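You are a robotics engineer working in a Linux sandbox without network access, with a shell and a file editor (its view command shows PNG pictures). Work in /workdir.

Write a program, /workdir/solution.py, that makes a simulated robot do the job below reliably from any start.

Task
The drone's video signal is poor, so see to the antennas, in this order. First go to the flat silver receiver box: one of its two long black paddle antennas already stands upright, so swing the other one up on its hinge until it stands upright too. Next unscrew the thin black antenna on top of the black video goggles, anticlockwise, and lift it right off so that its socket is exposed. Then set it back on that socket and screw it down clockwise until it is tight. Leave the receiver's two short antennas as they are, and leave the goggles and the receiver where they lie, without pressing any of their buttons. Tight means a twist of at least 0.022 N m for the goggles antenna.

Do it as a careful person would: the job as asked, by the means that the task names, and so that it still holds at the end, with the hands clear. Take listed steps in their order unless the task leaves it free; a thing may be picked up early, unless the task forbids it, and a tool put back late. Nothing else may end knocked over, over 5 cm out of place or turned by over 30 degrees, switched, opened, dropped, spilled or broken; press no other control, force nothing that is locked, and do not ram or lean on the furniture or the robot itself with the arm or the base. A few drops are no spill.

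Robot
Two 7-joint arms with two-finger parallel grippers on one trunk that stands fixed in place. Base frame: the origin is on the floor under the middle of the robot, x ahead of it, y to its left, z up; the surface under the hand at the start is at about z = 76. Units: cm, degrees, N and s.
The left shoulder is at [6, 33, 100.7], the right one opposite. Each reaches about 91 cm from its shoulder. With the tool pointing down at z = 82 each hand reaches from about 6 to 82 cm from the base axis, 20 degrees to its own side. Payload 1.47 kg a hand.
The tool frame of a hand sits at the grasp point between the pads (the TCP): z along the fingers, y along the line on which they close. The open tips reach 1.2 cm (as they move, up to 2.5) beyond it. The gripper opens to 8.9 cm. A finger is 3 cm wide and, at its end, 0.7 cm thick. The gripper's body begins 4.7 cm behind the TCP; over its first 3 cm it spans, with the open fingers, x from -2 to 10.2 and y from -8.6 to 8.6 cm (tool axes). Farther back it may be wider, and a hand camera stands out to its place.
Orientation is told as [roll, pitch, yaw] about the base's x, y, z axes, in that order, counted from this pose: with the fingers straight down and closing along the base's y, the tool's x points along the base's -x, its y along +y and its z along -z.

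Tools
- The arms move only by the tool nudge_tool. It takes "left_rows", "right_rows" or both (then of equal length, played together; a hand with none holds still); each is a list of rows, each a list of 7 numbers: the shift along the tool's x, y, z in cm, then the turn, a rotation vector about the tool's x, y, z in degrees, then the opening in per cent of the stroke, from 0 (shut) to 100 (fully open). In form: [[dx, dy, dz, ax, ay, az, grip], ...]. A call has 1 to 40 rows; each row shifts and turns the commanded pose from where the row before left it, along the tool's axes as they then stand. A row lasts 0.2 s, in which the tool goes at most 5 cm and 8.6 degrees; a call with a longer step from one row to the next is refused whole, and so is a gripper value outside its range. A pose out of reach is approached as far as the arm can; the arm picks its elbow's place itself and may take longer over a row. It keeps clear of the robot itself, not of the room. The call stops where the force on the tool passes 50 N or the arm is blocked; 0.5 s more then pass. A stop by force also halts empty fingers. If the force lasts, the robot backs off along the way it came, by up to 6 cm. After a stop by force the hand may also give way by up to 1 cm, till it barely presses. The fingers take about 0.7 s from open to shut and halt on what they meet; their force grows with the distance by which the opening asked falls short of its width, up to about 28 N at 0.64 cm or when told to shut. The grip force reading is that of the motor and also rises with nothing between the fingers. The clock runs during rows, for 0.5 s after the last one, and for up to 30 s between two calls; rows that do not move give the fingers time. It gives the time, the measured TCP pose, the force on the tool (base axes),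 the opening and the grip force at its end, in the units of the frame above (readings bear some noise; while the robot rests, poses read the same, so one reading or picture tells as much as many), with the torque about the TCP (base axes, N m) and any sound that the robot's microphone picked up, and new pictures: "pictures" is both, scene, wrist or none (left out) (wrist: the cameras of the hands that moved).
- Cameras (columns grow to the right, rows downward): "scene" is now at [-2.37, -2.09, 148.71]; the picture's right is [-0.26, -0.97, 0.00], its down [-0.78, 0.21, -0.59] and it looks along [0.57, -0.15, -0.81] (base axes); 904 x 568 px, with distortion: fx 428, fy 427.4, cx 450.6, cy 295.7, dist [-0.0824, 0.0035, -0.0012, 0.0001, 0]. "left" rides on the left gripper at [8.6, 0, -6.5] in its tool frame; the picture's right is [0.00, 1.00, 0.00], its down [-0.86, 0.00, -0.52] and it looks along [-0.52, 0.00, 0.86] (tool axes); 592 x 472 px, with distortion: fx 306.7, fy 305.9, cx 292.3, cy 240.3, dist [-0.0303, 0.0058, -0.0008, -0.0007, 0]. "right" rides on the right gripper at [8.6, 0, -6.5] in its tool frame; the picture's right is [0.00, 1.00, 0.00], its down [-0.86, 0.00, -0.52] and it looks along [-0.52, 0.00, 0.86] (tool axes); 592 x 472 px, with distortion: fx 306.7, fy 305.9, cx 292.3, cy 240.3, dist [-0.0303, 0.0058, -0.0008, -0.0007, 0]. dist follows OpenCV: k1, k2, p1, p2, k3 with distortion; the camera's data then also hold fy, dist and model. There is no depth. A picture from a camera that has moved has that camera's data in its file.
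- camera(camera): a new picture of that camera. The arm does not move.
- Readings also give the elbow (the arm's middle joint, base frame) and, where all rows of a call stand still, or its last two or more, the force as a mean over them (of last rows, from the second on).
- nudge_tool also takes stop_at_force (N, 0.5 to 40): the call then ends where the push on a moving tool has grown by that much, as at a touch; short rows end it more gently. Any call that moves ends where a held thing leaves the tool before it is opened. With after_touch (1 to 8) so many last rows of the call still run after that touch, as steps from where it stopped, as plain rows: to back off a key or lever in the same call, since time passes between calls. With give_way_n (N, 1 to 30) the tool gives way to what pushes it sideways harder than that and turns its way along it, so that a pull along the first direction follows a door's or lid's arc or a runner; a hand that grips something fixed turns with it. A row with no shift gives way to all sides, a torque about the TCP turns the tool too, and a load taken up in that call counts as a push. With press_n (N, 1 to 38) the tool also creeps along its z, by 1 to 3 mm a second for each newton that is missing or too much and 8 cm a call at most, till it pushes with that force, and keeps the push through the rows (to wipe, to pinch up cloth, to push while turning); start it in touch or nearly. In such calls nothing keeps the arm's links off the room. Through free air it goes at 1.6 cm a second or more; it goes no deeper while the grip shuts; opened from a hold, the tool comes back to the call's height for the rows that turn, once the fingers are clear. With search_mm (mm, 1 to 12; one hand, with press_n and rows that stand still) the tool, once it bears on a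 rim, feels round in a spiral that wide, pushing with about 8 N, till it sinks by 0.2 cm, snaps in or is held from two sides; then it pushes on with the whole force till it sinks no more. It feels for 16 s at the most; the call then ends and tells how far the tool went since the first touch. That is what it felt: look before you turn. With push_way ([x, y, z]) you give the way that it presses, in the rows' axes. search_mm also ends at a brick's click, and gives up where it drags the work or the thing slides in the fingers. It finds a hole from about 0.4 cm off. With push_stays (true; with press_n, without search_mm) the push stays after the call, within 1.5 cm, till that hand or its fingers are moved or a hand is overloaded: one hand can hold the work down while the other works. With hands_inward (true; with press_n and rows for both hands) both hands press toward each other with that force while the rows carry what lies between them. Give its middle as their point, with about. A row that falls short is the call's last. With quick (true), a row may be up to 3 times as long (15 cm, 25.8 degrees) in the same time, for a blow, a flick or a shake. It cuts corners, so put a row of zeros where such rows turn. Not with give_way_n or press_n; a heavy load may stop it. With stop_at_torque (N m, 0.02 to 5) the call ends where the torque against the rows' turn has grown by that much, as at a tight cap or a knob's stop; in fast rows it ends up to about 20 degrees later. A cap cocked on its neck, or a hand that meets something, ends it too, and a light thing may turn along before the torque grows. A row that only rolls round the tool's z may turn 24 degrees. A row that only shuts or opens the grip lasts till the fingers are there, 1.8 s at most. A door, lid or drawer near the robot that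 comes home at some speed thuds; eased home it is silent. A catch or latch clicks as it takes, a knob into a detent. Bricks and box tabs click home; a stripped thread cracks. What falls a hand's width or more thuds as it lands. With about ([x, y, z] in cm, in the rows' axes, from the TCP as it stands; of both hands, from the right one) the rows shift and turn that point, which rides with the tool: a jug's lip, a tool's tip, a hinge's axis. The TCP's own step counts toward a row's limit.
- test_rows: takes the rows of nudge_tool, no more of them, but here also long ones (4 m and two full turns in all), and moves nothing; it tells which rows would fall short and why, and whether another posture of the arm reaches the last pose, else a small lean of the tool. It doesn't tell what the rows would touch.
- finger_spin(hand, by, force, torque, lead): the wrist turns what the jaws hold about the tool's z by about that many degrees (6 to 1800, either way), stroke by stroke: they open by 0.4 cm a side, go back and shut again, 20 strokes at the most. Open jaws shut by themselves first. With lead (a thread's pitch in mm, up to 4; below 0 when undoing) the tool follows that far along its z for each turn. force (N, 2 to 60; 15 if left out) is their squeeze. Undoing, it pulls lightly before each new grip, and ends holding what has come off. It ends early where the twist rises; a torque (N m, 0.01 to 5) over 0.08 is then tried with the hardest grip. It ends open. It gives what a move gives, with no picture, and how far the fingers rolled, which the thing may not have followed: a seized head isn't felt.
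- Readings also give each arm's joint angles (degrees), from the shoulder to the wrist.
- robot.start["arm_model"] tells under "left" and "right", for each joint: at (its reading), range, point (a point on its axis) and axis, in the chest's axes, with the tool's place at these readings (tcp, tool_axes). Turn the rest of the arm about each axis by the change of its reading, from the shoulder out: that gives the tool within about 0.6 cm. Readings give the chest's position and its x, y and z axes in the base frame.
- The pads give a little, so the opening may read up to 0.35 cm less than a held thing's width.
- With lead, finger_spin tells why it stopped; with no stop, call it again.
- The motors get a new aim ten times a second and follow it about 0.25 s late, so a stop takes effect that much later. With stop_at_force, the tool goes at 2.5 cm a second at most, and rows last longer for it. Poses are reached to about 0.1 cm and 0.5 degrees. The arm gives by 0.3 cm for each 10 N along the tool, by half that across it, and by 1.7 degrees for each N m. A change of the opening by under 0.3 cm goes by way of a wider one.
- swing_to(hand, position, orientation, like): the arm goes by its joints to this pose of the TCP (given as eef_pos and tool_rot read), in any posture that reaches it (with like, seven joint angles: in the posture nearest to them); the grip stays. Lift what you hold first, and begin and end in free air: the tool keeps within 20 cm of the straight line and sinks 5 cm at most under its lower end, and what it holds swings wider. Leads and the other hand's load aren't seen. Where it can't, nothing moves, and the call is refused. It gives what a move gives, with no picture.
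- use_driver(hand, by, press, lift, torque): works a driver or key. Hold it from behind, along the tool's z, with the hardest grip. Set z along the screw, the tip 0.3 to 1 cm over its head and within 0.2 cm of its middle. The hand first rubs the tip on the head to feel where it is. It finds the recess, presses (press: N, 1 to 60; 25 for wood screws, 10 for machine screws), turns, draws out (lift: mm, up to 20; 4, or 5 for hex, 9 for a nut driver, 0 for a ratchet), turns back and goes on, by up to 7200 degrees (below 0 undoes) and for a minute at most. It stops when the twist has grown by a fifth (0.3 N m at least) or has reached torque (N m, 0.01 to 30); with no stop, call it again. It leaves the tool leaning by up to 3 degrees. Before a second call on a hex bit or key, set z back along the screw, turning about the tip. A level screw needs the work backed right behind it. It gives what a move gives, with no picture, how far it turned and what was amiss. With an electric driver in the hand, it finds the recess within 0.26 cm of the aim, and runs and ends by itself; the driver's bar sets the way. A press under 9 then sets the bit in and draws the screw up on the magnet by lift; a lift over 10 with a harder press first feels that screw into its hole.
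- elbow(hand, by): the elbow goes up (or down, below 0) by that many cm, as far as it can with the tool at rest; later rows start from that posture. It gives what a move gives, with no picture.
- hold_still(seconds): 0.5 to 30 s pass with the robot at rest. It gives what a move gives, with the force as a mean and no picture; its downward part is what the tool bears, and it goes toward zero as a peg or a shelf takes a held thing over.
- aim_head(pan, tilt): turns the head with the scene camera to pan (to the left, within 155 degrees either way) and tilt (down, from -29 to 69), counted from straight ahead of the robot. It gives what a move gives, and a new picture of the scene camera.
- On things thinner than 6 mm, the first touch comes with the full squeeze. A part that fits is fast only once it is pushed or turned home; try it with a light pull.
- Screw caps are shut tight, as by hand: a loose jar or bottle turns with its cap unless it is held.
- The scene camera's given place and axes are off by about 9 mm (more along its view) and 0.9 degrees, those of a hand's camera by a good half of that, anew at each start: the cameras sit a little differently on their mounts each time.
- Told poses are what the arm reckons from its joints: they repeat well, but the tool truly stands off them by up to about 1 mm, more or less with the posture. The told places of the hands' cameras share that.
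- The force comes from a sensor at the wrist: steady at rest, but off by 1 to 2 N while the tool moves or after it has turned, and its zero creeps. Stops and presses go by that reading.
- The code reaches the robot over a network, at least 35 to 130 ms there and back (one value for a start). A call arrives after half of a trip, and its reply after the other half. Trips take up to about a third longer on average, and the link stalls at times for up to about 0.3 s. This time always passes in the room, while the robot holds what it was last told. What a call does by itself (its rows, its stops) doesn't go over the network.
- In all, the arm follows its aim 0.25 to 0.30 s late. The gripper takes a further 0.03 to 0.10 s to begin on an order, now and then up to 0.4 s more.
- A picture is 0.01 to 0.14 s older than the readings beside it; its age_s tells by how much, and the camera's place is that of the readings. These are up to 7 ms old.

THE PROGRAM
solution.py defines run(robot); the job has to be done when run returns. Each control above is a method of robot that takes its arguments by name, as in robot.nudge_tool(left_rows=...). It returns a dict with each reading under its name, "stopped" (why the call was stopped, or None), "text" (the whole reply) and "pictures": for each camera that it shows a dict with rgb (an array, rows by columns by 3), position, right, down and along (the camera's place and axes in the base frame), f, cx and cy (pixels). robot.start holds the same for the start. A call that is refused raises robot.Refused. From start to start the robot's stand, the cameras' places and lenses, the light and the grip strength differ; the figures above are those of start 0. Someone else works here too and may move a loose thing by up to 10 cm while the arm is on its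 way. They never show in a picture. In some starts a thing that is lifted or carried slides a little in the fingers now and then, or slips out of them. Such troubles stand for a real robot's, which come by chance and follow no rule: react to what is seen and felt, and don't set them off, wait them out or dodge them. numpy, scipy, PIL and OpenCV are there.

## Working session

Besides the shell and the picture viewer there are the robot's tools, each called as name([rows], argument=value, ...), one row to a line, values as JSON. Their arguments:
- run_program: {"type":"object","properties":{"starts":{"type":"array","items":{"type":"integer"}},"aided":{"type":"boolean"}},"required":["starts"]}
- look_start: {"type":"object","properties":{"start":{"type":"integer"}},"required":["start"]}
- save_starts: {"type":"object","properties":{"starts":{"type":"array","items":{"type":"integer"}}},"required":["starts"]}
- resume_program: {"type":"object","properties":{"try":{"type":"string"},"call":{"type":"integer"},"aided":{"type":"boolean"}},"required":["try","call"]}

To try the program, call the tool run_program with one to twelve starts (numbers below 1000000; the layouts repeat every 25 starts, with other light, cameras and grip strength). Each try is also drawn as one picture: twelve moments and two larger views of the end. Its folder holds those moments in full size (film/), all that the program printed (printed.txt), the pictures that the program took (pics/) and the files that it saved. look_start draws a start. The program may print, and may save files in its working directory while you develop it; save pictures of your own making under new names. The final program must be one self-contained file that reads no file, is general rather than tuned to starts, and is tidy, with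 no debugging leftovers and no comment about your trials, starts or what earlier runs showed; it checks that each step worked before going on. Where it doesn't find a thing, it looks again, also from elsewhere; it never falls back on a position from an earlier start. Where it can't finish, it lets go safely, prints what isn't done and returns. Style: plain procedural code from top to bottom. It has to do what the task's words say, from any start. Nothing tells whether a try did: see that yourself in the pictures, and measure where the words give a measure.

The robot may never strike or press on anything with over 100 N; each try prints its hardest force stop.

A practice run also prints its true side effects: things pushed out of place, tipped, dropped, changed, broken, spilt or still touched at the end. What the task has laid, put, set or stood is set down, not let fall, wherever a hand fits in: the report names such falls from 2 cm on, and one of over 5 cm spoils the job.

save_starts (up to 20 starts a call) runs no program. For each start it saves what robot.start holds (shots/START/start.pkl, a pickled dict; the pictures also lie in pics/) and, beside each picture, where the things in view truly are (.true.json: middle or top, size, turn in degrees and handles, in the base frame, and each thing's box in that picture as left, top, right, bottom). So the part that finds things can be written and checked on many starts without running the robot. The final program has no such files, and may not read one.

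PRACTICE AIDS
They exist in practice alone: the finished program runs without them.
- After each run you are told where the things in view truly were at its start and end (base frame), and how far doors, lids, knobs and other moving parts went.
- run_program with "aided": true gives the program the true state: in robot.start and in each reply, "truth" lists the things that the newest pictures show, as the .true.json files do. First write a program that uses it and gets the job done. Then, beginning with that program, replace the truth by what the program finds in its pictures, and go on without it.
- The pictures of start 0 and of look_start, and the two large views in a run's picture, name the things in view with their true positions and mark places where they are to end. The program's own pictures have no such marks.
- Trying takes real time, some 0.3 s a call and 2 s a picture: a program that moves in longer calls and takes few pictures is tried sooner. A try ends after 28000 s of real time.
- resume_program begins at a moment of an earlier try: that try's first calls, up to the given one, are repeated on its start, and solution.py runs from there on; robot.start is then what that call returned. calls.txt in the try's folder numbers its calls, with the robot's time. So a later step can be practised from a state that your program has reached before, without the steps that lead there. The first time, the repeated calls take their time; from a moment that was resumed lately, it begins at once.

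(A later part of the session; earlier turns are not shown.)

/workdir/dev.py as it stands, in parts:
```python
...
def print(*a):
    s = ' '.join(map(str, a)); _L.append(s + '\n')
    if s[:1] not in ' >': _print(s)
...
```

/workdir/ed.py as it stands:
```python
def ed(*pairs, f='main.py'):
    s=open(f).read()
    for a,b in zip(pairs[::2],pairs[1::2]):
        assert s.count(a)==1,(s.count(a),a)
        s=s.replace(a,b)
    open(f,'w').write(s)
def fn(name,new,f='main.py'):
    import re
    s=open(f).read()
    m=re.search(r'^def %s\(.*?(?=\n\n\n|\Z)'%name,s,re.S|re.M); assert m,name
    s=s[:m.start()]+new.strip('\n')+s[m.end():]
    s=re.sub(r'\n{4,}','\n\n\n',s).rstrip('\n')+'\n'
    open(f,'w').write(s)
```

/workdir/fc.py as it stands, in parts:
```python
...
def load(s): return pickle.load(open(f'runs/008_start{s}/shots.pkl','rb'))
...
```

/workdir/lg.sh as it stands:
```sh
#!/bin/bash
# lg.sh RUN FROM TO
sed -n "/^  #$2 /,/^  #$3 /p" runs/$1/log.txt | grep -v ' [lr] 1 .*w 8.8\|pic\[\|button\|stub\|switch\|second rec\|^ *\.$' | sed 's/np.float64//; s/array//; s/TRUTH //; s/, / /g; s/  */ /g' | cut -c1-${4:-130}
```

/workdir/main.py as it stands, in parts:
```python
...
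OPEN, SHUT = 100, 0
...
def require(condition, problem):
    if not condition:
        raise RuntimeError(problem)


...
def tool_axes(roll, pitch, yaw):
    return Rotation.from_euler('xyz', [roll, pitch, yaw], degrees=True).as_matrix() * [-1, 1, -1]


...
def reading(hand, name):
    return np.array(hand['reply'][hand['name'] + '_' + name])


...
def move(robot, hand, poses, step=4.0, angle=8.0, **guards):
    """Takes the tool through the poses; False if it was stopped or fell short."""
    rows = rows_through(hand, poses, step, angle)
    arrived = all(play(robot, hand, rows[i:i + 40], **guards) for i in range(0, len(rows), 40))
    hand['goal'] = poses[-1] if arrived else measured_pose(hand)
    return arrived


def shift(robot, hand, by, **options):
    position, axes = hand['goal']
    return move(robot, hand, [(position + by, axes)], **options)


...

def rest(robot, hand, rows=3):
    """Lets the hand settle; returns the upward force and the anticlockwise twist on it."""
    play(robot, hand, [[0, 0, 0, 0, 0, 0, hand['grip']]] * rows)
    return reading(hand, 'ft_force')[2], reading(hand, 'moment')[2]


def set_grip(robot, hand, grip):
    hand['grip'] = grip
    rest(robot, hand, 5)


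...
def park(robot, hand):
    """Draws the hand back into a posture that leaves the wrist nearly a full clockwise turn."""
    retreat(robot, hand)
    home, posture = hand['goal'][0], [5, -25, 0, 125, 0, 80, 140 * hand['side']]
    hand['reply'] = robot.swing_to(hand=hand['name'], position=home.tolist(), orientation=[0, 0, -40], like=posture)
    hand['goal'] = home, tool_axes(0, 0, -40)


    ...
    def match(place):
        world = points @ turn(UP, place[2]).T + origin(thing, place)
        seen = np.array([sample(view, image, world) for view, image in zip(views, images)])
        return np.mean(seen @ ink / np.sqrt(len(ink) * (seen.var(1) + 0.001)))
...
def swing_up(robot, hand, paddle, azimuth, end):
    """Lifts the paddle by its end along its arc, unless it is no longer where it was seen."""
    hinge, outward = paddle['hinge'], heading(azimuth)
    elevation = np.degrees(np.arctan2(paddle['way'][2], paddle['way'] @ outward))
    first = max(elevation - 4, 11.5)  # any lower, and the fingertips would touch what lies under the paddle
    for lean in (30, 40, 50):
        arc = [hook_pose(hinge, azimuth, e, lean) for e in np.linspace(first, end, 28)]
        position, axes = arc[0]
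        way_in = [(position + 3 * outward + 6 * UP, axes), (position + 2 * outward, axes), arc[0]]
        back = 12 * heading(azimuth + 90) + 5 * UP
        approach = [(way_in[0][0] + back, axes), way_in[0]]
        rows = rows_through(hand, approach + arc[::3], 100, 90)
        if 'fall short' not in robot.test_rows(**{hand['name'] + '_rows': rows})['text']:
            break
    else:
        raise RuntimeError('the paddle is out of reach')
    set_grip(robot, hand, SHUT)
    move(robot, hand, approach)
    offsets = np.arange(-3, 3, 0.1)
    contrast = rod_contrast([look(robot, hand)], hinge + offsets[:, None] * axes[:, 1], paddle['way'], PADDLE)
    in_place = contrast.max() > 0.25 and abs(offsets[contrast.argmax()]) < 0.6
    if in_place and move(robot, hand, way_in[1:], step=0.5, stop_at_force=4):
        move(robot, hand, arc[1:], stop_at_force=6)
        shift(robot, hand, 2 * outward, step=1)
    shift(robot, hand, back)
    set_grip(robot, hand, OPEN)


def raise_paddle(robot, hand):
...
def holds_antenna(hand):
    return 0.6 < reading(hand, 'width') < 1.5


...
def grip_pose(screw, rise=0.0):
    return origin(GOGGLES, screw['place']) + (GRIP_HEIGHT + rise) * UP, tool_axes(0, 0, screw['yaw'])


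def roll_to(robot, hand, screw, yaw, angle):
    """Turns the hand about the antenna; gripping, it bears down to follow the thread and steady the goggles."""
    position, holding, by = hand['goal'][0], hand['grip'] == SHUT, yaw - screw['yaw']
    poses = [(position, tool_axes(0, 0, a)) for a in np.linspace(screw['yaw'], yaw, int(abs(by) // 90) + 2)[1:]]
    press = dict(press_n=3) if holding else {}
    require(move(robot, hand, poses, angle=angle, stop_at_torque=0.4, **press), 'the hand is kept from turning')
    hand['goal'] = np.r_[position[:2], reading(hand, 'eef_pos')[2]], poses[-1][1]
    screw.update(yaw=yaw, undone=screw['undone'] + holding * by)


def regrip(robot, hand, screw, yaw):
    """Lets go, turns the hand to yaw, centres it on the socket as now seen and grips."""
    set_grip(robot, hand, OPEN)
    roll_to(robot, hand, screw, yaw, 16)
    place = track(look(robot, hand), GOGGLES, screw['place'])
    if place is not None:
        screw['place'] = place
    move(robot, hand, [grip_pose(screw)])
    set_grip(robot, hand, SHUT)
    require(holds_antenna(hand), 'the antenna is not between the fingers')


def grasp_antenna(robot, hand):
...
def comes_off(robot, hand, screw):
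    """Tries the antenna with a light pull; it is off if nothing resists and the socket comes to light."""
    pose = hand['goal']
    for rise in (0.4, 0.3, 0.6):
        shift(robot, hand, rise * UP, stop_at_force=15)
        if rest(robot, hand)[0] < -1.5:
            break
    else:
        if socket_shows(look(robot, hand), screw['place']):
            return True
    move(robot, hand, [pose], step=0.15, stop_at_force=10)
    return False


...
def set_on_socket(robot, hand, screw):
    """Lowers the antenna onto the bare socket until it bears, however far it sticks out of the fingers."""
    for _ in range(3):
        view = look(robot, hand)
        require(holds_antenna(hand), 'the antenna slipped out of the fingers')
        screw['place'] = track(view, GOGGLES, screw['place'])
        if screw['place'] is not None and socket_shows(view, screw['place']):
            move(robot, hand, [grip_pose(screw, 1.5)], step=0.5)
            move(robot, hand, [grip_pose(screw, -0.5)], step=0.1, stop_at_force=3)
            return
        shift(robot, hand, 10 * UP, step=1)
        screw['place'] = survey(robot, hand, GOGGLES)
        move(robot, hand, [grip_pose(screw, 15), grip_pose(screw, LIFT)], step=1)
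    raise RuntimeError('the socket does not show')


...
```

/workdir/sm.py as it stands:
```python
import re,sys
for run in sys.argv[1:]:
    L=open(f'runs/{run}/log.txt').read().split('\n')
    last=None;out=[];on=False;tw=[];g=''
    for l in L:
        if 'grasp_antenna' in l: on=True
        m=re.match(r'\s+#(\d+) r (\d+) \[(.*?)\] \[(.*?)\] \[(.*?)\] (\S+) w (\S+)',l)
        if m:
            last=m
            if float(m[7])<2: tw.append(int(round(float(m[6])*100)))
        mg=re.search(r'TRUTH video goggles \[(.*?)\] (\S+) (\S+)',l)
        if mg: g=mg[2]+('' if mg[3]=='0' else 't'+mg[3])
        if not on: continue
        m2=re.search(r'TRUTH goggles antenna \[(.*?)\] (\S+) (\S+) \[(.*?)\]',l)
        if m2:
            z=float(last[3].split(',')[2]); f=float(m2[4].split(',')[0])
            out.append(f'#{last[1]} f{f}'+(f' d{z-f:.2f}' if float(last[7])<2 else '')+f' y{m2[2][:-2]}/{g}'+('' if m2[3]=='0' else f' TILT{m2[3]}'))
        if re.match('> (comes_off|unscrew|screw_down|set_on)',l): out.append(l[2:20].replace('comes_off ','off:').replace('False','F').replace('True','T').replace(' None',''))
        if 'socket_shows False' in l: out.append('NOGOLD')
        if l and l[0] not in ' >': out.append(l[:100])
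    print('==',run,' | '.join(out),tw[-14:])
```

```bash
cd /workdir && ./lg.sh 018_start15 143 166 100; cat > tw.py <<'EOF'
import re,sys
run,a,b=sys.argv[1],int(sys.argv[2]),int(sys.argv[3])
o=[]
for l in open(f'/workdir/runs/{run}/log.txt'):
    m=re.match(r'\s+#(\d+) r (\d+) \[(.*?)\] \[(.*?)\] \[(.*?)\] (\S+) w (\S+)',l)
    if m and a<=int(m[1])<=b: o.append(f"{round(float(m[6])*100)}"+('o' if float(m[7])>2 else ''))
print(' '.join(o))
EOF
python3 tw.py 018_start15 196 340;  python3 tw.py 018_start17 113 340; python3 tw.py 018_start22 113 340; python3 tw.py 018_start23 113 340
```

```text
 #143 r 2 [58.11 -26.72 88.26] [-0.3 0.2 179.8] [-0.9 0.1 3.2] -0.02 w 1.08 
 #144 r 2 [58.11 -26.71 88.26] [-0.2 0.2 170.0] [-0.7 0.4 3.1] -0.03 w 1.08 
 #145 r 2 [58.12 -26.71 88.26] [-0.3 -0.1 159.6] [0.3 1.2 2.4] -0.03 w 1.08 
 #146 r 2 [58.13 -26.71 88.26] [-0.3 -0.1 149.9] [1.0 1.5 1.1] -0.03 w 1.08 
 #147 r 2 [58.14 -26.72 88.25] [-0.3 0.0 140.1] [0.1 1.9 3.6] -0.02 w 1.08 
 #148 r 2 [58.15 -26.72 88.26] [-0.1 0.1 129.8] [-0.3 1.8 3.9] -0.02 w 1.08 
 #149 r 1 [58.12 -26.85 88.3] [-0.2 0.1 129.7] [0.0 0.6 -2.2] -0.01 w 1.08 
 #150 r 3 [58.15 -26.81 88.38] [-0.3 0.1 129.7] [-0.1 -0.1 -3.1] -0.01 w 1.08 
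 #151 r 3 [58.22 -26.77 88.27] [0.0 -0.1 129.8] [-1.5 0.1 2.8] 0.0 w 1.08 
> comes_off False
 #152 r 5 [58.16 -26.75 88.14] [0.1 -0.1 129.8] [0.1 0.0 0.1] 0.0 w 8.87 
 #153 r 12 [58.19 -26.74 88.14] [0.0 -0.2 -49.9] [-0.2 0.6 0.8] 0.03 w 8.87 
 video goggles [52.9 -32.4 80.3] -78.0 0 [75.8 84.8]
 goggles antenna [57.9 -26.3 88.5] 25.0 0 [84.6 92.5]
> climb (([ 58.2 -26.78 11.28]) (0.9461118703769901))
 #157 r 5 [58.16 -26.76 88.28] [0.0 -0.2 -50.2] [1.1 1.3 0.6] 0.03 w 1.08 
 #158 r 2 [58.16 -26.77 88.26] [-0.1 0.1 -60.1] [-1.4 1.0 4.6] 0.02 w 1.08 
 #159 r 2 [58.16 -26.77 88.26] [0.0 0.1 -62.0] [-0.3 1.4 2.6] 0.02 w 1.08 
 #160 r 2 [58.16 -26.78 88.26] [0.0 0.2 -64.2] [-0.1 2.6 2.6] 0.02 w 1.08 
 #161 r 2 [58.17 -26.78 88.26] [0.0 0.1 -66.1] [-0.1 1.7 2.9] 0.03 w 1.08 
 #162 r 2 [58.17 -26.78 88.26] [0.0 0.1 -68.3] [-0.2 1.3 3.3] 0.03 w 1.08 
 #163 r 2 [58.18 -26.78 88.26] [0.0 0.1 -70.2] [-0.2 1.2 3.2] 0.03 w 1.08 
 #164 r 2 [58.18 -26.78 88.26] [0.0 0.1 -72.1] [-0.3 1.1 3.1] 0.03 w 1.08 
> screw_down False
 #165 r 6 [58.14 -26.81 88.28] [0.0 0.1 -30.3] [-0.7 1.4 3.7] 0.03 w 1.08 
 #166 r 1 [58.08 -26.9 88.41] [0.0 0.1 -30.4] [-0.1 -0.4 -2.9] 0.0 w 1.08 
0 -1 -1 -1 -1 -1 -1 -1 -2 -2 -2 -3 -3 -2 -4 -5 -4 -4 -4 -2 -3 -4 -4 0 0 1 0o 2o 2o 3o 2 2 1 1 1 1 2 0 1 1 1 1 0 0 0 -1 0 0 -1 -1 -1 -1 0 -2 0 0 0 0 1 2o 2o 2o 2o 1 2 2 1 1 1 0 1 0 1 0 0 1 0 0 0 1 1 -1 1 1 1 0 0 1 0 1 1 0 0 0 0 0 0 0 0 0 0 0 -1 0 0 0 0 0 0 1 -1 0 0 -1 0 0 0 0 0 1 2 1 1 0 1 2 2 2 3 7 9 -1o -1o 0o 0o -1o 0o 0o
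1 0 0 1 2 4 3 4 5 6 7 6 7 7 7 8 8 8 9 9 9 9 10 9 10 9 9 9 8 8 7 0 1 -2 -1o -6o -6o -5o -6 -5 -3 -3 -2 -2 -1 0 0 2 2 1 2 3 2 2 1 1 1 -2 1 0 0o -7o -6o -6o -6 -5 -5 -3 -2 -2 -2 -1 0 -1 -1 -1 -2 0 0 0 -1 0 0 -1 0 0 0 1 1 0 1 0 1 1 1 0 0 1 2 1 2 2 1 1 1 2 2 2 1 1 1 0 2 3 2 2 3 4 3 4 4 4 2 4 9 9 1o 0o 0o 0o 0o 0o 0o
1 1 0 0 0 1 1 0 0 0 1 0 0 0 0 0 0 0 -1 0 0 0 0 -1 0 -1 -1o 2o 0o 0o 1 1 1 2 1 1 1 1 0 2 0 1 0 1 1 0 0 1 1 -2 -1 0 0o -1o 0o 0o 0 0 0 -1 0 0 0 0 -1 0 0 0 0 0 -1 0 0 0 0 -1 0 -1 -1 0 -1 -1 0 0 0 -1 0 -1 0 -1 -1 -1 0 -2 0 0 -1 0 -1 -1 0 -1 -1 0 0 0 1 1 2 1 2 2 2 2 2 3 3 11 -1o -2o -2o -1o -1o -2o -2o
0 0 0 0 0 1 2 2 3 3 3 4 4 4 5 4 4 4 4 3 5 4 3 0 0 1 1o -3o -3o -3o -3 -3 -2 -2 -1 -1 -1 0 0 0 -1 1 1 1 1 0 0 0 0 0 -1 0 1o -2o -3o -3o -3 -2 -1 -1 -1 0 0 -1 0 0 0 0 0 0 0 0 0 0 0 0 0 0 0 0 0 0 1 0 0 0 1 0 1 1 1 1 1 0 1 0 0 1 1 1 0 0 0 1 1 1 2 1 2 1 2 3 4 3 4 3 4 10 0o -1o -1o 0o 0o 0o -1o
```

```bash
cd /workdir && cat > e3.py <<'EOF'
from ed import *
fn('roll_to','''
def roll_to(robot, hand, screw, yaw, angle):
    """Turns the hand about the antenna and counts how far that undoes it."""
    by = yaw - screw['yaw']
    poses = [(hand['goal'][0], tool_axes(0, 0, a)) for a in np.linspace(screw['yaw'], yaw, int(abs(by) // 90) + 2)]
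    require(move(robot, hand, poses[1:], angle=angle, stop_at_torque=0.4), 'the hand is kept from turning')
    screw['yaw'] = yaw
    if hand['grip'] == SHUT:
        screw['undone'] += by


def bear_down(robot, hand):
    """Leans lightly on the antenna, so that its thread bites and the goggles don't turn with it."""
    rest(robot, hand, 6, press_n=4)
    position, axes = hand['goal']
    hand['goal'] = np.r_[position[:2], reading(hand, 'eef_pos')[2]], axes
''')
ed('''def rest(robot, hand, rows=3):''','''def rest(robot, hand, rows=3, **guards):''',
   '''hand['grip']]] * rows)''','''hand['grip']]] * rows, **guards)''',
   '''    require(holds_antenna(hand), 'the antenna is not between the fingers')
''','''    require(holds_antenna(hand), 'the antenna is not between the fingers')
    bear_down(robot, hand)
''',
'''step=0.1, stop_at_force=3)
''','''step=0.1, stop_at_force=3)
            bear_down(robot, hand)
''',
'''        screw['place'] = place
    move(robot, hand, [grip_pose(screw)])''','''        screw['place'] = place
    hand['goal'] = reading(hand, 'eef_pos'), hand['goal'][1]
    move(robot, hand, [grip_pose(screw)])''',
"for rise in (0.4, 0.3, 0.6):","for rise in (0.45, 0.3, 0.6):")
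EOF
python3 e3.py && python3 -c "import main" && cat main.py dev.py > solution.py
```

```text
(no output)
```

run_program(starts=[15,24,25,26], aided=true)

```text
start 15: the program ran to its end; ended at 378 s after 262 calls; force stops 0; side effects: none; picture: runs/019_start15/film.png
truly, at the start (base frame, cm): first receiver paddle antenna middle [68.6, 26.1, 78.7], turned to 13.7 degrees (shut 14.0, open 90.0); video goggles middle [53.1, -32.3, 80.3], turned -79.0 degrees; goggles antenna middle [59.1, -26.6, 88.5], turned -79.0 degrees; goggles search button middle [58.4, -25.5, 84.3], slid to -0.0 (shut 0.0, open 0.1); first goggles side strap middle [39.6, -26.2, 77.7], its own corners [[45.1, -25.1, 79.5], [43.8, -25.2, 81.6], [35.7, -31.9, 76.3], [38.1, -31.9, 76.3]], 59% lying open; goggles top strap middle [42.6, -34.0, 80.2], its own corners [[44.8, -34.6, 84.3], [44.7, -32.2, 84.3], [39.7, -33.6, 76.3], [40.2, -35.9, 76.3]], 61% lying open; goggles band down button middle [60.3, -34.2, 84.2], slid to -0.0 (shut 0.0, open 0.1); camera record button middle [70.9, -2.3, 90.6], slid to -0.0 (shut 0.0, open 0.1); camera power button middle [73.1, -7.7, 90.6], slid to -0.0 (shut 0.0, open 0.1); goggles channel down button middle [60.6, -35.7, 84.2], slid to -0.0 (shut 0.0, open 0.1); action camera middle [73.1, -4.3, 90.1], turned -90.0 degrees; goggles head pad middle [37.7, -34.9, 76.3], turned -87.0 degrees; transmitter power button middle [73.2, -23.3, 81.7], slid to -0.0 (shut 0.0, open 0.1); transmitter bind button middle [73.6, -22.0, 81.7], slid to -0.0 (shut 0.0, open 0.1); transmitter beeper button middle [74.0, -20.7, 81.7], slid to -0.0 (shut 0.0, open 0.1); transmitter calibrate button middle [74.4, -19.3, 81.7], slid to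 -0.0 (shut 0.0, open 0.1)
truly, at the end (base frame, cm): first receiver paddle antenna middle [66.4, 19.8, 83.7], turned to 88.2 degrees (shut 14.0, open 90.0); video goggles middle [53.3, -31.9, 80.3], turned -80.0 degrees; goggles top strap middle [42.8, -33.6, 80.2], its own corners [[45.0, -34.1, 84.3], [44.9, -31.7, 84.3], [39.8, -33.3, 76.3], [40.4, -35.6, 76.3]], 61% lying open; goggles antenna middle [58.4, -26.1, 88.5], turned 45.0 degrees; first goggles side strap middle [39.7, -26.1, 77.7], its own corners [[45.4, -24.6, 79.5], [44.1, -24.6, 81.6], [35.7, -31.8, 76.3], [38.1, -31.8, 76.3]], 61% lying open; goggles head pad middle [37.8, -34.7, 76.4], turned -83.0 degrees; second goggles side strap middle [42.8, -41.9, 77.4], its own corners [[47.2, -42.2, 81.5], [48.5, -41.2, 79.8], [38.9, -37.5, 76.3], [36.6, -38.1, 76.3]], 77% lying open; front right motor middle [73.7, -27.3, 97.0], turned to -0.0 degrees (shut 0.0, open 360.0); front left motor middle [73.7, 18.7, 97.0], turned to -0.0 degrees (shut 0.0, open 360.0); first receiver stub antenna middle [61.8, 21.4, 77.2], turned to -0.0 degrees (shut 0.0, open 90.0); second receiver paddle antenna middle [67.7, 16.5, 83.9], turned to 90.0 degrees (shut 13.0, open 90.0); video receiver middle [60.9, 15.3, 77.0], turned -68.0 degrees; transmitter power button middle [73.2, -23.3, 81.7], slid to -0.0 (shut 0.0, open 0.1); transmitter bind button middle [73.6, -22.0, 81.7], slid to -0.0 (shut 0.0, open 0.1)
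truly, parts that move: first receiver paddle antenna turns from 14 (shut) to 90 (open) degrees: 13.7 at the start, 13.7 to 88.8 on the way, 88.2 at the end; goggles search button slides from 0 (shut) to 1 (open) mm: -0 at the start, -0 to -0 on the way, -0 at the end; goggles band down button slides from 0 (shut) to 1 (open) mm: -0 at the start, -0 to -0 on the way, -0 at the end; camera record button slides from 0 (shut) to 1 (open) mm: -0 at the start, -0 to -0 on the way, -0 at the end; camera power button slides from 0 (shut) to 1 (open) mm: -0 at the start, -0 to -0 on the way, -0 at the end; goggles channel down button slides from 0 (shut) to 1 (open) mm: -0 at the start, -0 to -0 on the way, -0 at the end; transmitter power button slides from 0 (shut) to 1 (open) mm: -0 at the start, -0 to -0 on the way, -0 at the end; transmitter bind button slides from 0 (shut) to 1 (open) mm: -0 at the start, -0 to -0 on the way, -0 at the end
The antenna is tight at 0.043 N m.

start 24: the program ran to its end; ended at 370 s after 250 calls; force stops 0; side effects: none; picture: runs/019_start24/film.png
truly, at the start (base frame, cm): first receiver paddle antenna middle [63.6, 26.1, 78.7], turned to 13.7 degrees (shut 14.0, open 90.0); video goggles middle [48.1, -32.3, 80.3], turned -79.0 degrees; goggles antenna middle [54.1, -26.6, 88.5], turned -79.0 degrees; front left motor middle [68.7, 18.7, 97.0], turned to -0.0 degrees (shut 0.0, open 360.0); goggles search button middle [53.4, -25.5, 84.3], slid to -0.0 (shut 0.0, open 0.1); second receiver paddle antenna middle [62.7, 17.0, 83.9], turned to 90.0 degrees (shut 13.0, open 90.0); first receiver stub antenna middle [56.7, 21.8, 77.2], turned to -0.0 degrees (shut 0.0, open 90.0); video receiver middle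 [56.0, 15.6, 77.0], turned -66.0 degrees; front right motor middle [68.7, -27.3, 97.0], turned to -0.0 degrees (shut 0.0, open 360.0); goggles band down button middle [55.3, -34.2, 84.2], slid to -0.0 (shut 0.0, open 0.1); goggles top strap middle [37.6, -34.0, 80.2], its own corners [[39.8, -34.6, 84.3], [39.7, -32.2, 84.3], [34.7, -33.6, 76.3], [35.2, -35.9, 76.3]], 61% lying open; first goggles side strap middle [34.6, -26.2, 77.7], its own corners [[40.1, -25.1, 79.5], [38.8, -25.2, 81.6], [30.7, -31.9, 76.3], [33.1, -31.9, 76.3]], 59% lying open; goggles channel down button middle [55.6, -35.7, 84.2], slid to -0.0 (shut 0.0, open 0.1); second receiver stub antenna middle [61.2, 12.1, 77.2], turned to -0.0 degrees (shut 0.0, open 90.0); camera power button middle [68.1, -7.7, 90.6], slid to -0.0 (shut 0.0, open 0.1); camera record button middle [65.9, -2.3, 90.6], slid to -0.0 (shut 0.0, open 0.1)
truly, at the end (base frame, cm): first receiver paddle antenna middle [61.5, 19.7, 83.7], turned to 89.3 degrees (shut 14.0, open 90.0); video goggles middle [48.3, -32.0, 80.3], turned -79.0 degrees; goggles antenna middle [53.3, -26.1, 88.5], turned 44.0 degrees; goggles top strap middle [37.7, -33.8, 80.2], its own corners [[40.0, -34.4, 84.3], [39.9, -32.0, 84.3], [34.7, -33.4, 76.3], [35.3, -35.8, 76.3]], 62% lying open; goggles search button middle [53.5, -25.2, 84.3], slid to -0.0 (shut 0.0, open 0.1); goggles power button middle [54.3, -28.5, 84.2], slid to -0.0 (shut 0.0, open 0.1); first goggles side strap middle [34.7, -26.1, 77.7], its own corners [[40.2, -24.9, 79.5], [39.0, -24.9, 81.6], [30.7, -31.9, 76.3], [33.1, -31.8, 76.3]], 61% lying open; goggles head pad middle [32.8, -34.8, 76.3], turned -85.0 degrees; front right motor middle [68.7, -27.3, 97.0],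 turned to -0.0 degrees (shut 0.0, open 360.0); second goggles side strap middle [37.7, -42.0, 77.4], its own corners [[42.3, -42.5, 81.5], [43.7, -41.5, 79.8], [33.7, -37.6, 76.3], [31.4, -38.2, 76.3]], 73% lying open; front left motor middle [68.7, 18.7, 97.0], turned to -0.0 degrees (shut 0.0, open 360.0); second receiver paddle antenna middle [62.7, 16.5, 83.9], turned to 90.0 degrees (shut 13.0, open 90.0); first receiver stub antenna middle [56.8, 21.5, 77.2], turned to -0.0 degrees (shut 0.0, open 90.0); video receiver middle [55.9, 15.3, 77.0], turned -68.0 degrees; receiver power switch middle [52.7, 9.8, 77.1], slid to 0.0 (shut 0.0, open 0.7); transmitter power button middle [68.2, -23.3, 81.7], slid to -0.0 (shut 0.0, open 0.1)
truly, parts that move: first receiver paddle antenna turns from 14 (shut) to 90 (open) degrees: 13.7 at the start, 13.7 to 89.3 on the way, 89.3 at the end; front left motor turns from 0 (shut) to 360 (open) degrees: -0 at the start, -0 to -0 on the way, -0 at the end; goggles search button slides from 0 (shut) to 1 (open) mm: -0 at the start, -0 to -0 on the way, -0 at the end; second receiver paddle antenna turns from 13 (shut) to 90 (open) degrees: 90 at the start, 90 to 90 on the way, 90 at the end; first receiver stub antenna turns from 0 (shut) to 90 (open) degrees: -0 at the start, -0 to -0 on the way, -0 at the end; front right motor turns from 0 (shut) to 360 (open) degrees: -0 at the start, -0 to -0 on the way, -0 at the end; goggles band down button slides from 0 (shut) to 1 (open) mm: -0 at the start, -0 to -0 on the way, -0 at the end; goggles channel down button slides from 0 (shut) to 1 (open) mm: -0 at the start, -0 to -0 on the way, -0 at the end
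The antenna is tight at 0.046 N m.

start 25: the program ran to its end; ended at 358 s after 258 calls; force stops 0; side effects: none; picture: runs/019_start25/film.png
truly, at the start (base frame, cm): first receiver paddle antenna middle [68.6, 26.1, 78.7], turned to 13.7 degrees (shut 14.0, open 90.0); video goggles middle [53.1, -32.3, 80.3], turned -79.0 degrees; first receiver stub antenna middle [61.7, 21.8, 77.2], turned to -0.0 degrees (shut 0.0, open 90.0); second receiver paddle antenna middle [67.7, 17.0, 83.9], turned to 90.0 degrees (shut 13.0, open 90.0); video receiver middle [61.0, 15.6, 77.0], turned -66.0 degrees; front left motor middle [73.7, 18.7, 97.0], turned to -0.0 degrees (shut 0.0, open 360.0); second receiver stub antenna middle [66.2, 12.1, 77.2], turned to -0.0 degrees (shut 0.0, open 90.0); goggles antenna middle [59.1, -26.6, 88.5], turned -79.0 degrees; first goggles side strap middle [39.7, -26.2, 77.7], its own corners [[45.1, -25.1, 79.5], [43.8, -25.2, 81.6], [35.7, -31.9, 76.3], [38.1, -31.9, 76.3]], 59% lying open; goggles search button middle [58.4, -25.4, 84.3], slid to -0.0 (shut 0.0, open 0.1); goggles top strap middle [42.6, -34.0, 80.2], its own corners [[44.8, -34.6, 84.3], [44.7, -32.2, 84.3], [39.7, -33.6, 76.3], [40.2, -35.9, 76.3]], 61% lying open; primary touchpad button middle [76.9, 28.2, 76.9], slid to -0.0 (shut 0.0, open 0.1); control key middle [75.8, 36.1, 77.0], slid to -0.0 (shut 0.0, open 0.1); fn key middle [76.5, 34.2, 77.0], slid to -0.0 (shut 0.0, open 0.1); menu key middle [77.0, 32.6, 77.0], slid to -0.0 (shut 0.0, open 0.1); camera record button middle [70.9, -2.3, 90.6], slid to -0.0 (shut 0.0, open 0.1)
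truly, at the end (base frame, cm): first receiver paddle antenna middle [66.5, 19.8, 83.7], turned to 88.4 degrees (shut 14.0, open 90.0); video goggles middle [53.4, -31.8, 80.3], turned -79.0 degrees; goggles top strap middle [42.7, -33.7, 80.2], its own corners [[45.1, -34.2, 84.3], [45.0, -31.8, 84.3], [39.8, -33.3, 76.4], [40.4, -35.7, 76.4]], 64% lying open; goggles antenna middle [58.4, -25.9, 88.5], turned 45.0 degrees; first goggles side strap middle [39.7, -26.1, 77.7], its own corners [[45.3, -24.7, 79.5], [44.1, -24.7, 81.6], [35.7, -31.8, 76.3], [38.1, -31.8, 76.3]], 61% lying open; goggles head pad middle [37.8, -34.8, 76.4], turned -84.0 degrees; second goggles side strap middle [42.8, -41.9, 77.4], its own corners [[47.5, -42.3, 81.5], [48.8, -41.3, 79.8], [38.8, -37.5, 76.3], [36.5, -38.1, 76.3]], 74% lying open; front right motor middle [73.7, -27.3, 97.0], turned to -0.0 degrees (shut 0.0, open 360.0); front left motor middle [73.7, 18.7, 97.0], turned to -0.0 degrees (shut 0.0, open 360.0); first receiver stub antenna middle [61.8, 21.5, 77.2], turned to -0.0 degrees (shut 0.0, open 90.0); second receiver paddle antenna middle [67.7, 16.6, 83.9], turned to 90.0 degrees (shut 13.0, open 90.0); video receiver middle [60.9, 15.4, 77.0], turned -68.0 degrees; transmitter power button middle [73.2, -23.3, 81.7], slid to -0.0 (shut 0.0, open 0.1)
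truly, parts that move: first receiver paddle antenna turns from 14 (shut) to 90 (open) degrees: 13.7 at the start, 13.7 to 89.3 on the way, 88.4 at the end; first receiver stub antenna turns from 0 (shut) to 90 (open) degrees: -0 at the start, -0 to -0 on the way, -0 at the end; second receiver paddle antenna turns from 13 (shut) to 90 (open) degrees: 90 at the start, 90 to 90 on the way, 90 at the end; front left motor turns from 0 (shut) to 360 (open) degrees: -0 at the start, -0 to -0 on the way, -0 at the end; second receiver stub antenna turns from 0 (shut) to 90 (open) degrees: -0 at the start, -0 to -0 on the way, -0 at the end; goggles search button slides from 0 (shut) to 1 (open) mm: -0 at the start, -0 to -0 on the way, -0 at the end; primary touchpad button slides from 0 (shut) to 1 (open) mm: -0 at the start, -0 to -0 on the way, -0 at the end; control key slides from 0 (shut) to 1 (open) mm: -0 at the start, -0 to -0 on the way, -0 at the end
The antenna is tight at 0.047 N m.

start 26: the program ran to its end; ended at 346 s after 250 calls; force stops 0; side effects: none; picture: runs/019_start26/film.png
truly, at the start (base frame, cm): first receiver paddle antenna middle [63.6, 31.1, 78.7], turned to 13.7 degrees (shut 14.0, open 90.0); video goggles middle [48.1, -27.3, 80.3], turned -79.0 degrees; goggles antenna middle [54.1, -21.6, 88.5], turned -79.0 degrees; front left motor middle [68.7, 23.7, 97.0], turned to -0.0 degrees (shut 0.0, open 360.0); goggles search button middle [53.4, -20.5, 84.3], slid to -0.0 (shut 0.0, open 0.1); second receiver paddle antenna middle [62.7, 22.0, 83.9], turned to 90.0 degrees (shut 13.0, open 90.0); video receiver middle [56.0, 20.6, 77.0], turned -66.0 degrees; first goggles side strap middle [34.6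, -21.2, 77.7], its own corners [[40.1, -20.1, 79.5], [38.8, -20.2, 81.6], [30.7, -26.9, 76.3], [33.1, -26.9, 76.3]], 59% lying open; first receiver stub antenna middle [56.7, 26.8, 77.2], turned to -0.0 degrees (shut 0.0, open 90.0); goggles top strap middle [37.6, -29.0, 80.2], its own corners [[39.8, -29.6, 84.3], [39.7, -27.2, 84.3], [34.7, -28.6, 76.3], [35.2, -30.9, 76.3]], 61% lying open; camera record button middle [65.9, 2.7, 90.6], slid to -0.0 (shut 0.0, open 0.1); front right motor middle [68.7, -22.3, 97.0], turned to -0.0 degrees (shut 0.0, open 360.0); camera power button middle [68.1, -2.7, 90.6], slid to -0.0 (shut 0.0, open 0.1); second receiver stub antenna middle [61.2, 17.1, 77.2], turned to -0.0 degrees (shut 0.0, open 90.0); goggles band down button middle [55.3, -29.2, 84.2], slid to -0.0 (shut 0.0, open 0.1); action camera middle [68.1, 0.7, 90.1], turned -90.0 degrees
truly, at the end (base frame, cm): first receiver paddle antenna middle [61.4, 24.7, 83.7], turned to 89.4 degrees (shut 14.0, open 90.0); video goggles middle [48.3, -27.0, 80.3], turned -79.0 degrees; goggles antenna middle [53.3, -21.2, 88.5], turned 45.0 degrees; goggles top strap middle [37.7, -28.8, 80.2], its own corners [[40.0, -29.4, 84.3], [39.9, -27.0, 84.3], [34.7, -28.4, 76.3], [35.3, -30.8, 76.3]], 62% lying open; goggles menu button middle [55.0, -27.0, 84.2], slid to -0.0 (shut 0.0, open 0.1); goggles band up button middle [54.8, -25.9, 84.2], slid to -0.0 (shut 0.0, open 0.1); goggles channel up button middle [54.6, -24.7, 84.2], slid to -0.0 (shut 0.0, open 0.1); goggles power button middle [54.3, -23.6, 84.3], slid to -0.0 (shut 0.0, open 0.1); goggles search button middle [53.5, -20.2, 84.3], slid to -0.0 (shut 0.0, open 0.1); second goggles side strap middle [37.6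, -37.0, 77.4], its own corners [[42.3, -37.5, 81.5], [43.7, -36.5, 79.8], [33.7, -32.6, 76.3], [31.4, -33.2, 76.3]], 75% lying open; first goggles side strap middle [34.7, -21.2, 77.7], its own corners [[40.3, -19.9, 79.5], [39.0, -19.9, 81.6], [30.7, -26.9, 76.3], [33.1, -26.8, 76.3]], 60% lying open; goggles head pad middle [32.8, -29.8, 76.3], turned -85.0 degrees; front left motor middle [68.7, 23.7, 97.0], turned to -0.0 degrees (shut 0.0, open 360.0); front right motor middle [68.7, -22.3, 97.0], turned to -0.0 degrees (shut 0.0, open 360.0); second receiver paddle antenna middle [62.7, 21.5, 83.9], turned to 90.0 degrees (shut 13.0, open 90.0); first receiver stub antenna middle [56.8, 26.4, 77.2], turned to -0.0 degrees (shut 0.0, open 90.0)
truly, parts that move: first receiver paddle antenna turns from 14 (shut) to 90 (open) degrees: 13.7 at the start, 13.7 to 89.4 on the way, 89.4 at the end; front left motor turns from 0 (shut) to 360 (open) degrees: -0 at the start, -0 to -0 on the way, -0 at the end; goggles search button slides from 0 (shut) to 1 (open) mm: -0 at the start, -0 to -0 on the way, -0 at the end; second receiver paddle antenna turns from 13 (shut) to 90 (open) degrees: 90 at the start, 90 to 90 on the way, 90 at the end; first receiver stub antenna turns from 0 (shut) to 90 (open) degrees: -0 at the start, -0 to -0 on the way, -0 at the end; camera record button slides from 0 (shut) to 1 (open) mm: -0 at the start, -0 to -0 on the way, -0 at the end; front right motor turns from 0 (shut) to 360 (open) degrees: -0 at the start, -0 to -0 on the way, -0 at the end; camera power button slides from 0 (shut) to 1 (open) mm: -0 at the start, -0 to -0 on the way, -0 at the end
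The antenna is tight at 0.058 N m.
```

```bash
cd /workdir && python3 sm.py 019_start{15,24,25,26}; python3 tw.py 019_start15 128 340; python3 - <<'EOF'
import pickle,glob
for r in sorted(glob.glob('/workdir/runs/01[689]_start*')):
    S=pickle.load(open(r+'/shots.pkl','rb'))
    o=[(x['n'],t['now']) for x in S for t in x['truth'] if t['name']=='first receiver paddle antenna']
    print(r[-11:],[(n,v) for i,(n,v) in enumerate(o) if i==len(o)-1 or (i and v!=o[i-1][1])])
EOF
./lg.sh 019_start25 30 52 110
```

```text
== 019_start15 off:F | #91 f84.6 y49/-79.0 | off:F | #102 f84.6 y-132/-80.0 | off:F | #113 f84.6 y46/-80.0 | #125 f85.7 d3.75 y-134/-79.0 | off:T | unscrew 489.0 | #128 f90.3 d3.73 y-134/-79.0 | set_on_socket | off:F | #159 f84.6 y26/-79.0 | off:F | #187 f84.6 y-154/-79.0 | The antenna is tight at 0.043 N m. | screw_down T [2, 2, -1, 1, 1, 3, 2, 0, 3, 4, 3, 3, 4, 6]
== 019_start24 off:F | #79 f84.6 y48/-79.0 | off:F | #90 f84.6 y-133/-79.0 | off:F | #101 f84.6 y46/-79.0 | #113 f85.8 d3.66 y-135/-79.0 | off:T | unscrew 488.0 | #116 f90.5 d3.66 y-135/-79.0 | set_on_socket | off:F | #147 f84.6 y25/-79.0 | off:F | #175 f84.6 y-155/-79.0 | The antenna is tight at 0.046 N m. | screw_down T [1, 0, 3, 2, 2, 0, 3, 3, 2, 3, 4, 1, 8, 12]
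== 019_start25 off:F | #88 f84.6 y50/-79.0 | off:F | #99 f84.6 y-131/-79.0 | off:F | #110 f84.6 y47/-79.0 | #122 f85.9 d3.65 y-133/-78.0 | off:T | unscrew 490.0 | #125 f90.6 d3.64 y-133/-78.0 | set_on_socket | off:F | #156 f84.6 y27/-79.0 | off:F | #184 f84.6 y-153/-79.0 | The antenna is tight at 0.047 N m. | screw_down T [0, 2, 2, 1, 2, 3, 2, 2, 4, 3, 4, 3, 4, 12]
== 019_start26 off:F | #79 f84.6 y47/-79.0 | off:F | #90 f84.6 y-134/-79.0 | off:F | #101 f84.6 y45/-79.0 | #113 f85.8 d3.72 y-135/-79.0 | off:T | unscrew 487.0 | #116 f90.3 d3.80 y-135/-79.0 | set_on_socket | off:F | #147 f84.6 y26/-79.0 | off:F | #175 f84.6 y-153/-79.0 | The antenna is tight at 0.058 N m. | screw_down T [0, 2, 2, 3, 3, 2, 3, 4, 4, 3, 4, 4, 8, 10]
0 0 1 1 0 1 -1 0 0 0 0 0 -1 0 0 1 1 1 1 1 1 -1 1 0 -1 -1 0 1 0o 1o 2o 1o 1 1 0 -1 0 0 -1 1 0 0 0 0 1 0 1 0 0 0 1 1 -1 -1 1 0o 3o 3o 2o 3 2 1 0 0 -1 0 0 0 0 1 0 1 0 -1 -1 0 0 0 1 0 1 1 1 1 0 1 0 1 -1 1 0 0 1 -1 1 1 1 0 1 1 1 1 0 1 0 0 1 0 2 2 2 -1 1 1 3 2 0 3 4 3 3 4 6 -1o 0o 0o 0o -1o -1o 0o
016_start14 [(42, 89.4), (178, 89.4)]
016_start15 [(42, 89.2), (199, 89.2)]
016_start16 [(42, 88.8), (176, 88.8)]
016_start17 [(42, 88.9), (256, 88.9)]
016_start18 [(42, 89.2), (188, 89.2)]
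016_start19 [(42, 88.5), (176, 88.5)]
016_start20 [(39, 89.2), (173, 89.2)]
016_start21 [(42, 89.4), (189, 89.4)]
018_start15 [(42, 89.0), (260, 89.0)]
018_start17 [(42, 89.6), (178, 89.6)]
018_start22 [(42, 89.2), (170, 89.2)]
018_start23 [(42, 89.4), (170, 89.4)]
019_start15 [(42, 88.2), (188, 88.2)]
019_start24 [(42, 89.3), (176, 89.3)]
019_start25 [(39, 88.4), (185, 88.4)]
019_start26 [(42, 89.4), (176, 89.4)]
 #30 l 1 [71.44 36.29 86.08] [-43.8 -22.5 0.7] [0.1 -0.4 -0.4] 0.0 w 0.0 
 #32 l 17 [70.54 33.37 80.0] [-43.9 -22.5 0.7] [0.2 0.0 0.0] -0.02 w 0.0 
 #33 l 27 [66.2 21.24 91.02] [0.0 -30.1 -19.5] [-0.5 0.1 0.6] 0.01 w 0.0 
 #34 l 2 [66.77 23.14 90.96] [-0.1 -30.0 -19.6] [-0.1 0.2 0.0] 0.0 w 0.0 
 #35 l 4 [55.52 27.17 95.99] [0.0 -30.0 -19.5] [0.1 0.3 0.1] 0.0 w 0.0 
 #36 l 5 [55.58 27.18 96.0] [0.0 -30.1 -19.5] [-0.1 0.3 0.0] -0.01 w 8.88 
 #37 l 33 [62.18 16.94 99.64] [6.6 -24.7 -175.0] [-1.3 1.9 2.4] 0.14 w 8.88 
 first receiver paddle antenna [66.5 19.8 83.7] 88.4
 video receiver [60.9 15.4 77.0] -68.0 0 [76.0 78.0]
 #40 l 17 [61.58 24.99 101.9] [0.0 0.0 -48.9] [-1.1 1.1 0.9] 0.01 w 8.88 
 #43 l 6 [53.98 24.44 94.58] [-0.2 -24.9 -23.8] [-0.1 0.0 0.5] 0.02 w 8.88 
> climb (([66.88 17.98 23.73]) (0.1867853345325942))
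> climb (([67.18 18.09 23.76]) (0.8348609919834616))
> reconcile (None ([ 8.38 0.56 -6.48]))
 #46 l 7 [47.28 30.94 107.99] [0.0 -0.2 -39.7] [-0.1 0.7 1.1] 0.03 w 8.88 
> climb (([67.31 18.16 23.79]) (0.8209566400708307))
> survey [67.31 18.16 23.79]
 #49 l 30 [66.44 9.84 101.93] [0.3 -0.1 83.9] [-0.6 1.6 1.6] 0.0 w 8.88 
 #52 l 30 [61.97 24.87 101.93] [0.0 0.1 -50.8] [-0.5 0.7 1.1] 0.0 w 8.88 
```

```bash
cd /workdir && grep -h '#37 ' runs/019_start25/log.txt; grep -h 'stopped\|reach' runs/01[689]*/log.txt | grep -v 'every row\|force on the tool changed' | cut -c1-100,150-330 | head -12
```

```text
  #37 l 33 [62.18, 16.94, 99.64] [6.6, -24.7, -175.0] [-1.3, 1.9, 2.4] 0.14 w 8.88  
```

View /workdir/runs/019_start25/film.png

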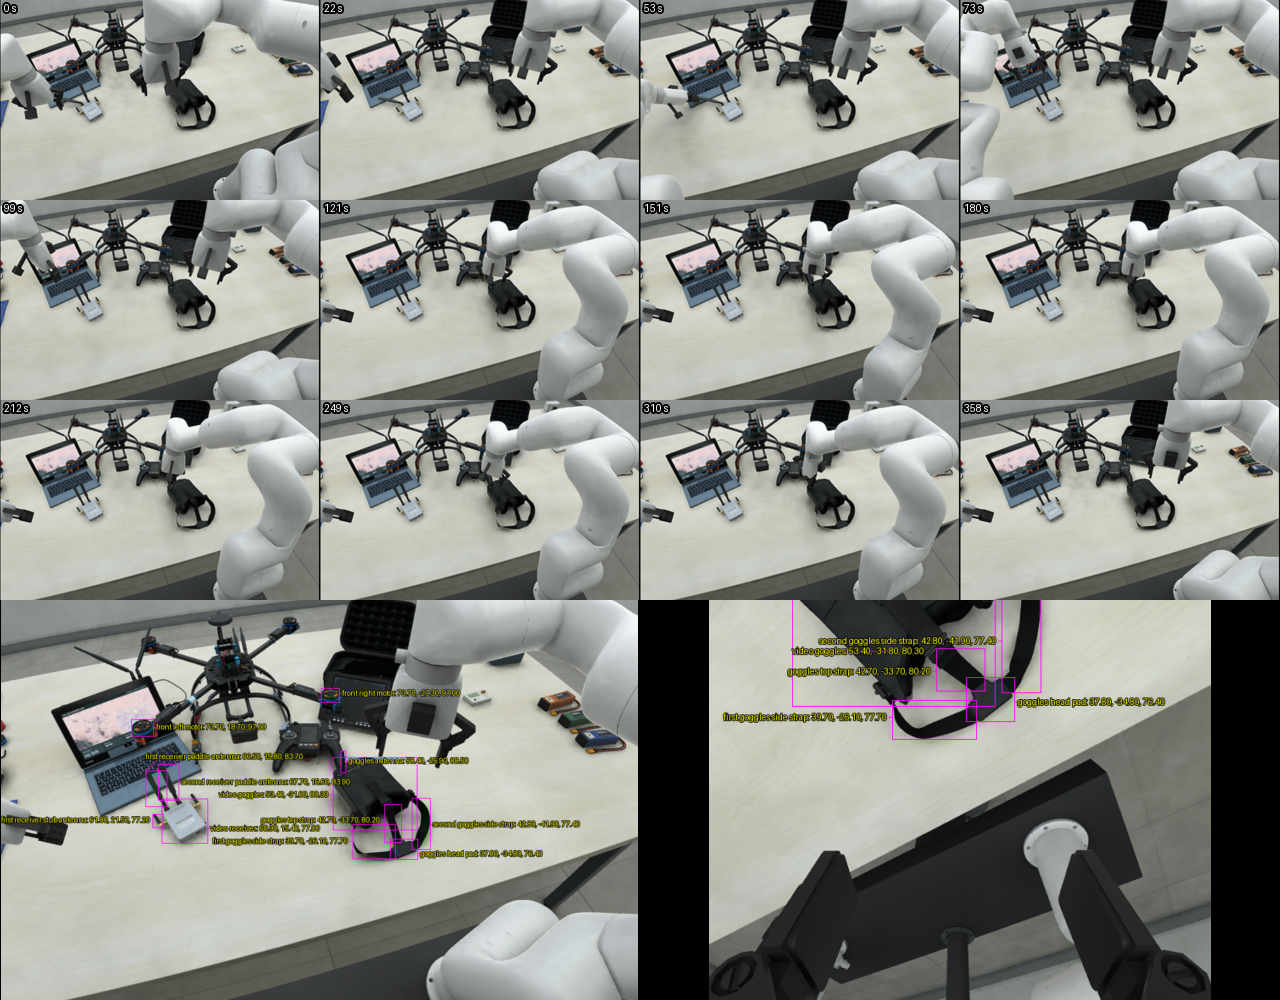

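```bash
cd /workdir && cat > e4.py <<'EOF'
from ed import *
ed('''    shift(robot, hand, back)
    set_grip(robot, hand, OPEN)
''','''    shift(robot, hand, back)
    set_grip(robot, hand, OPEN)
    park(robot, hand)
''',
"return 0.6 < reading(hand, 'width') < 1.5","return 0.3 < reading(hand, 'width') < 1.5",
'''            move(robot, hand, [grip_pose(screw, 1.5)], step=0.5)
            move(robot, hand, [grip_pose(screw, -0.5)], step=0.1, stop_at_force=3)
''','''            if move(robot, hand, [grip_pose(screw, 1.2)], step=0.4, stop_at_force=3):
                move(robot, hand, [grip_pose(screw, -0.5)], step=0.1, stop_at_force=3)
''')
EOF
python3 e4.py && python3 -c "import main" && cp main.py solution.py
```

```text
(no output)
```

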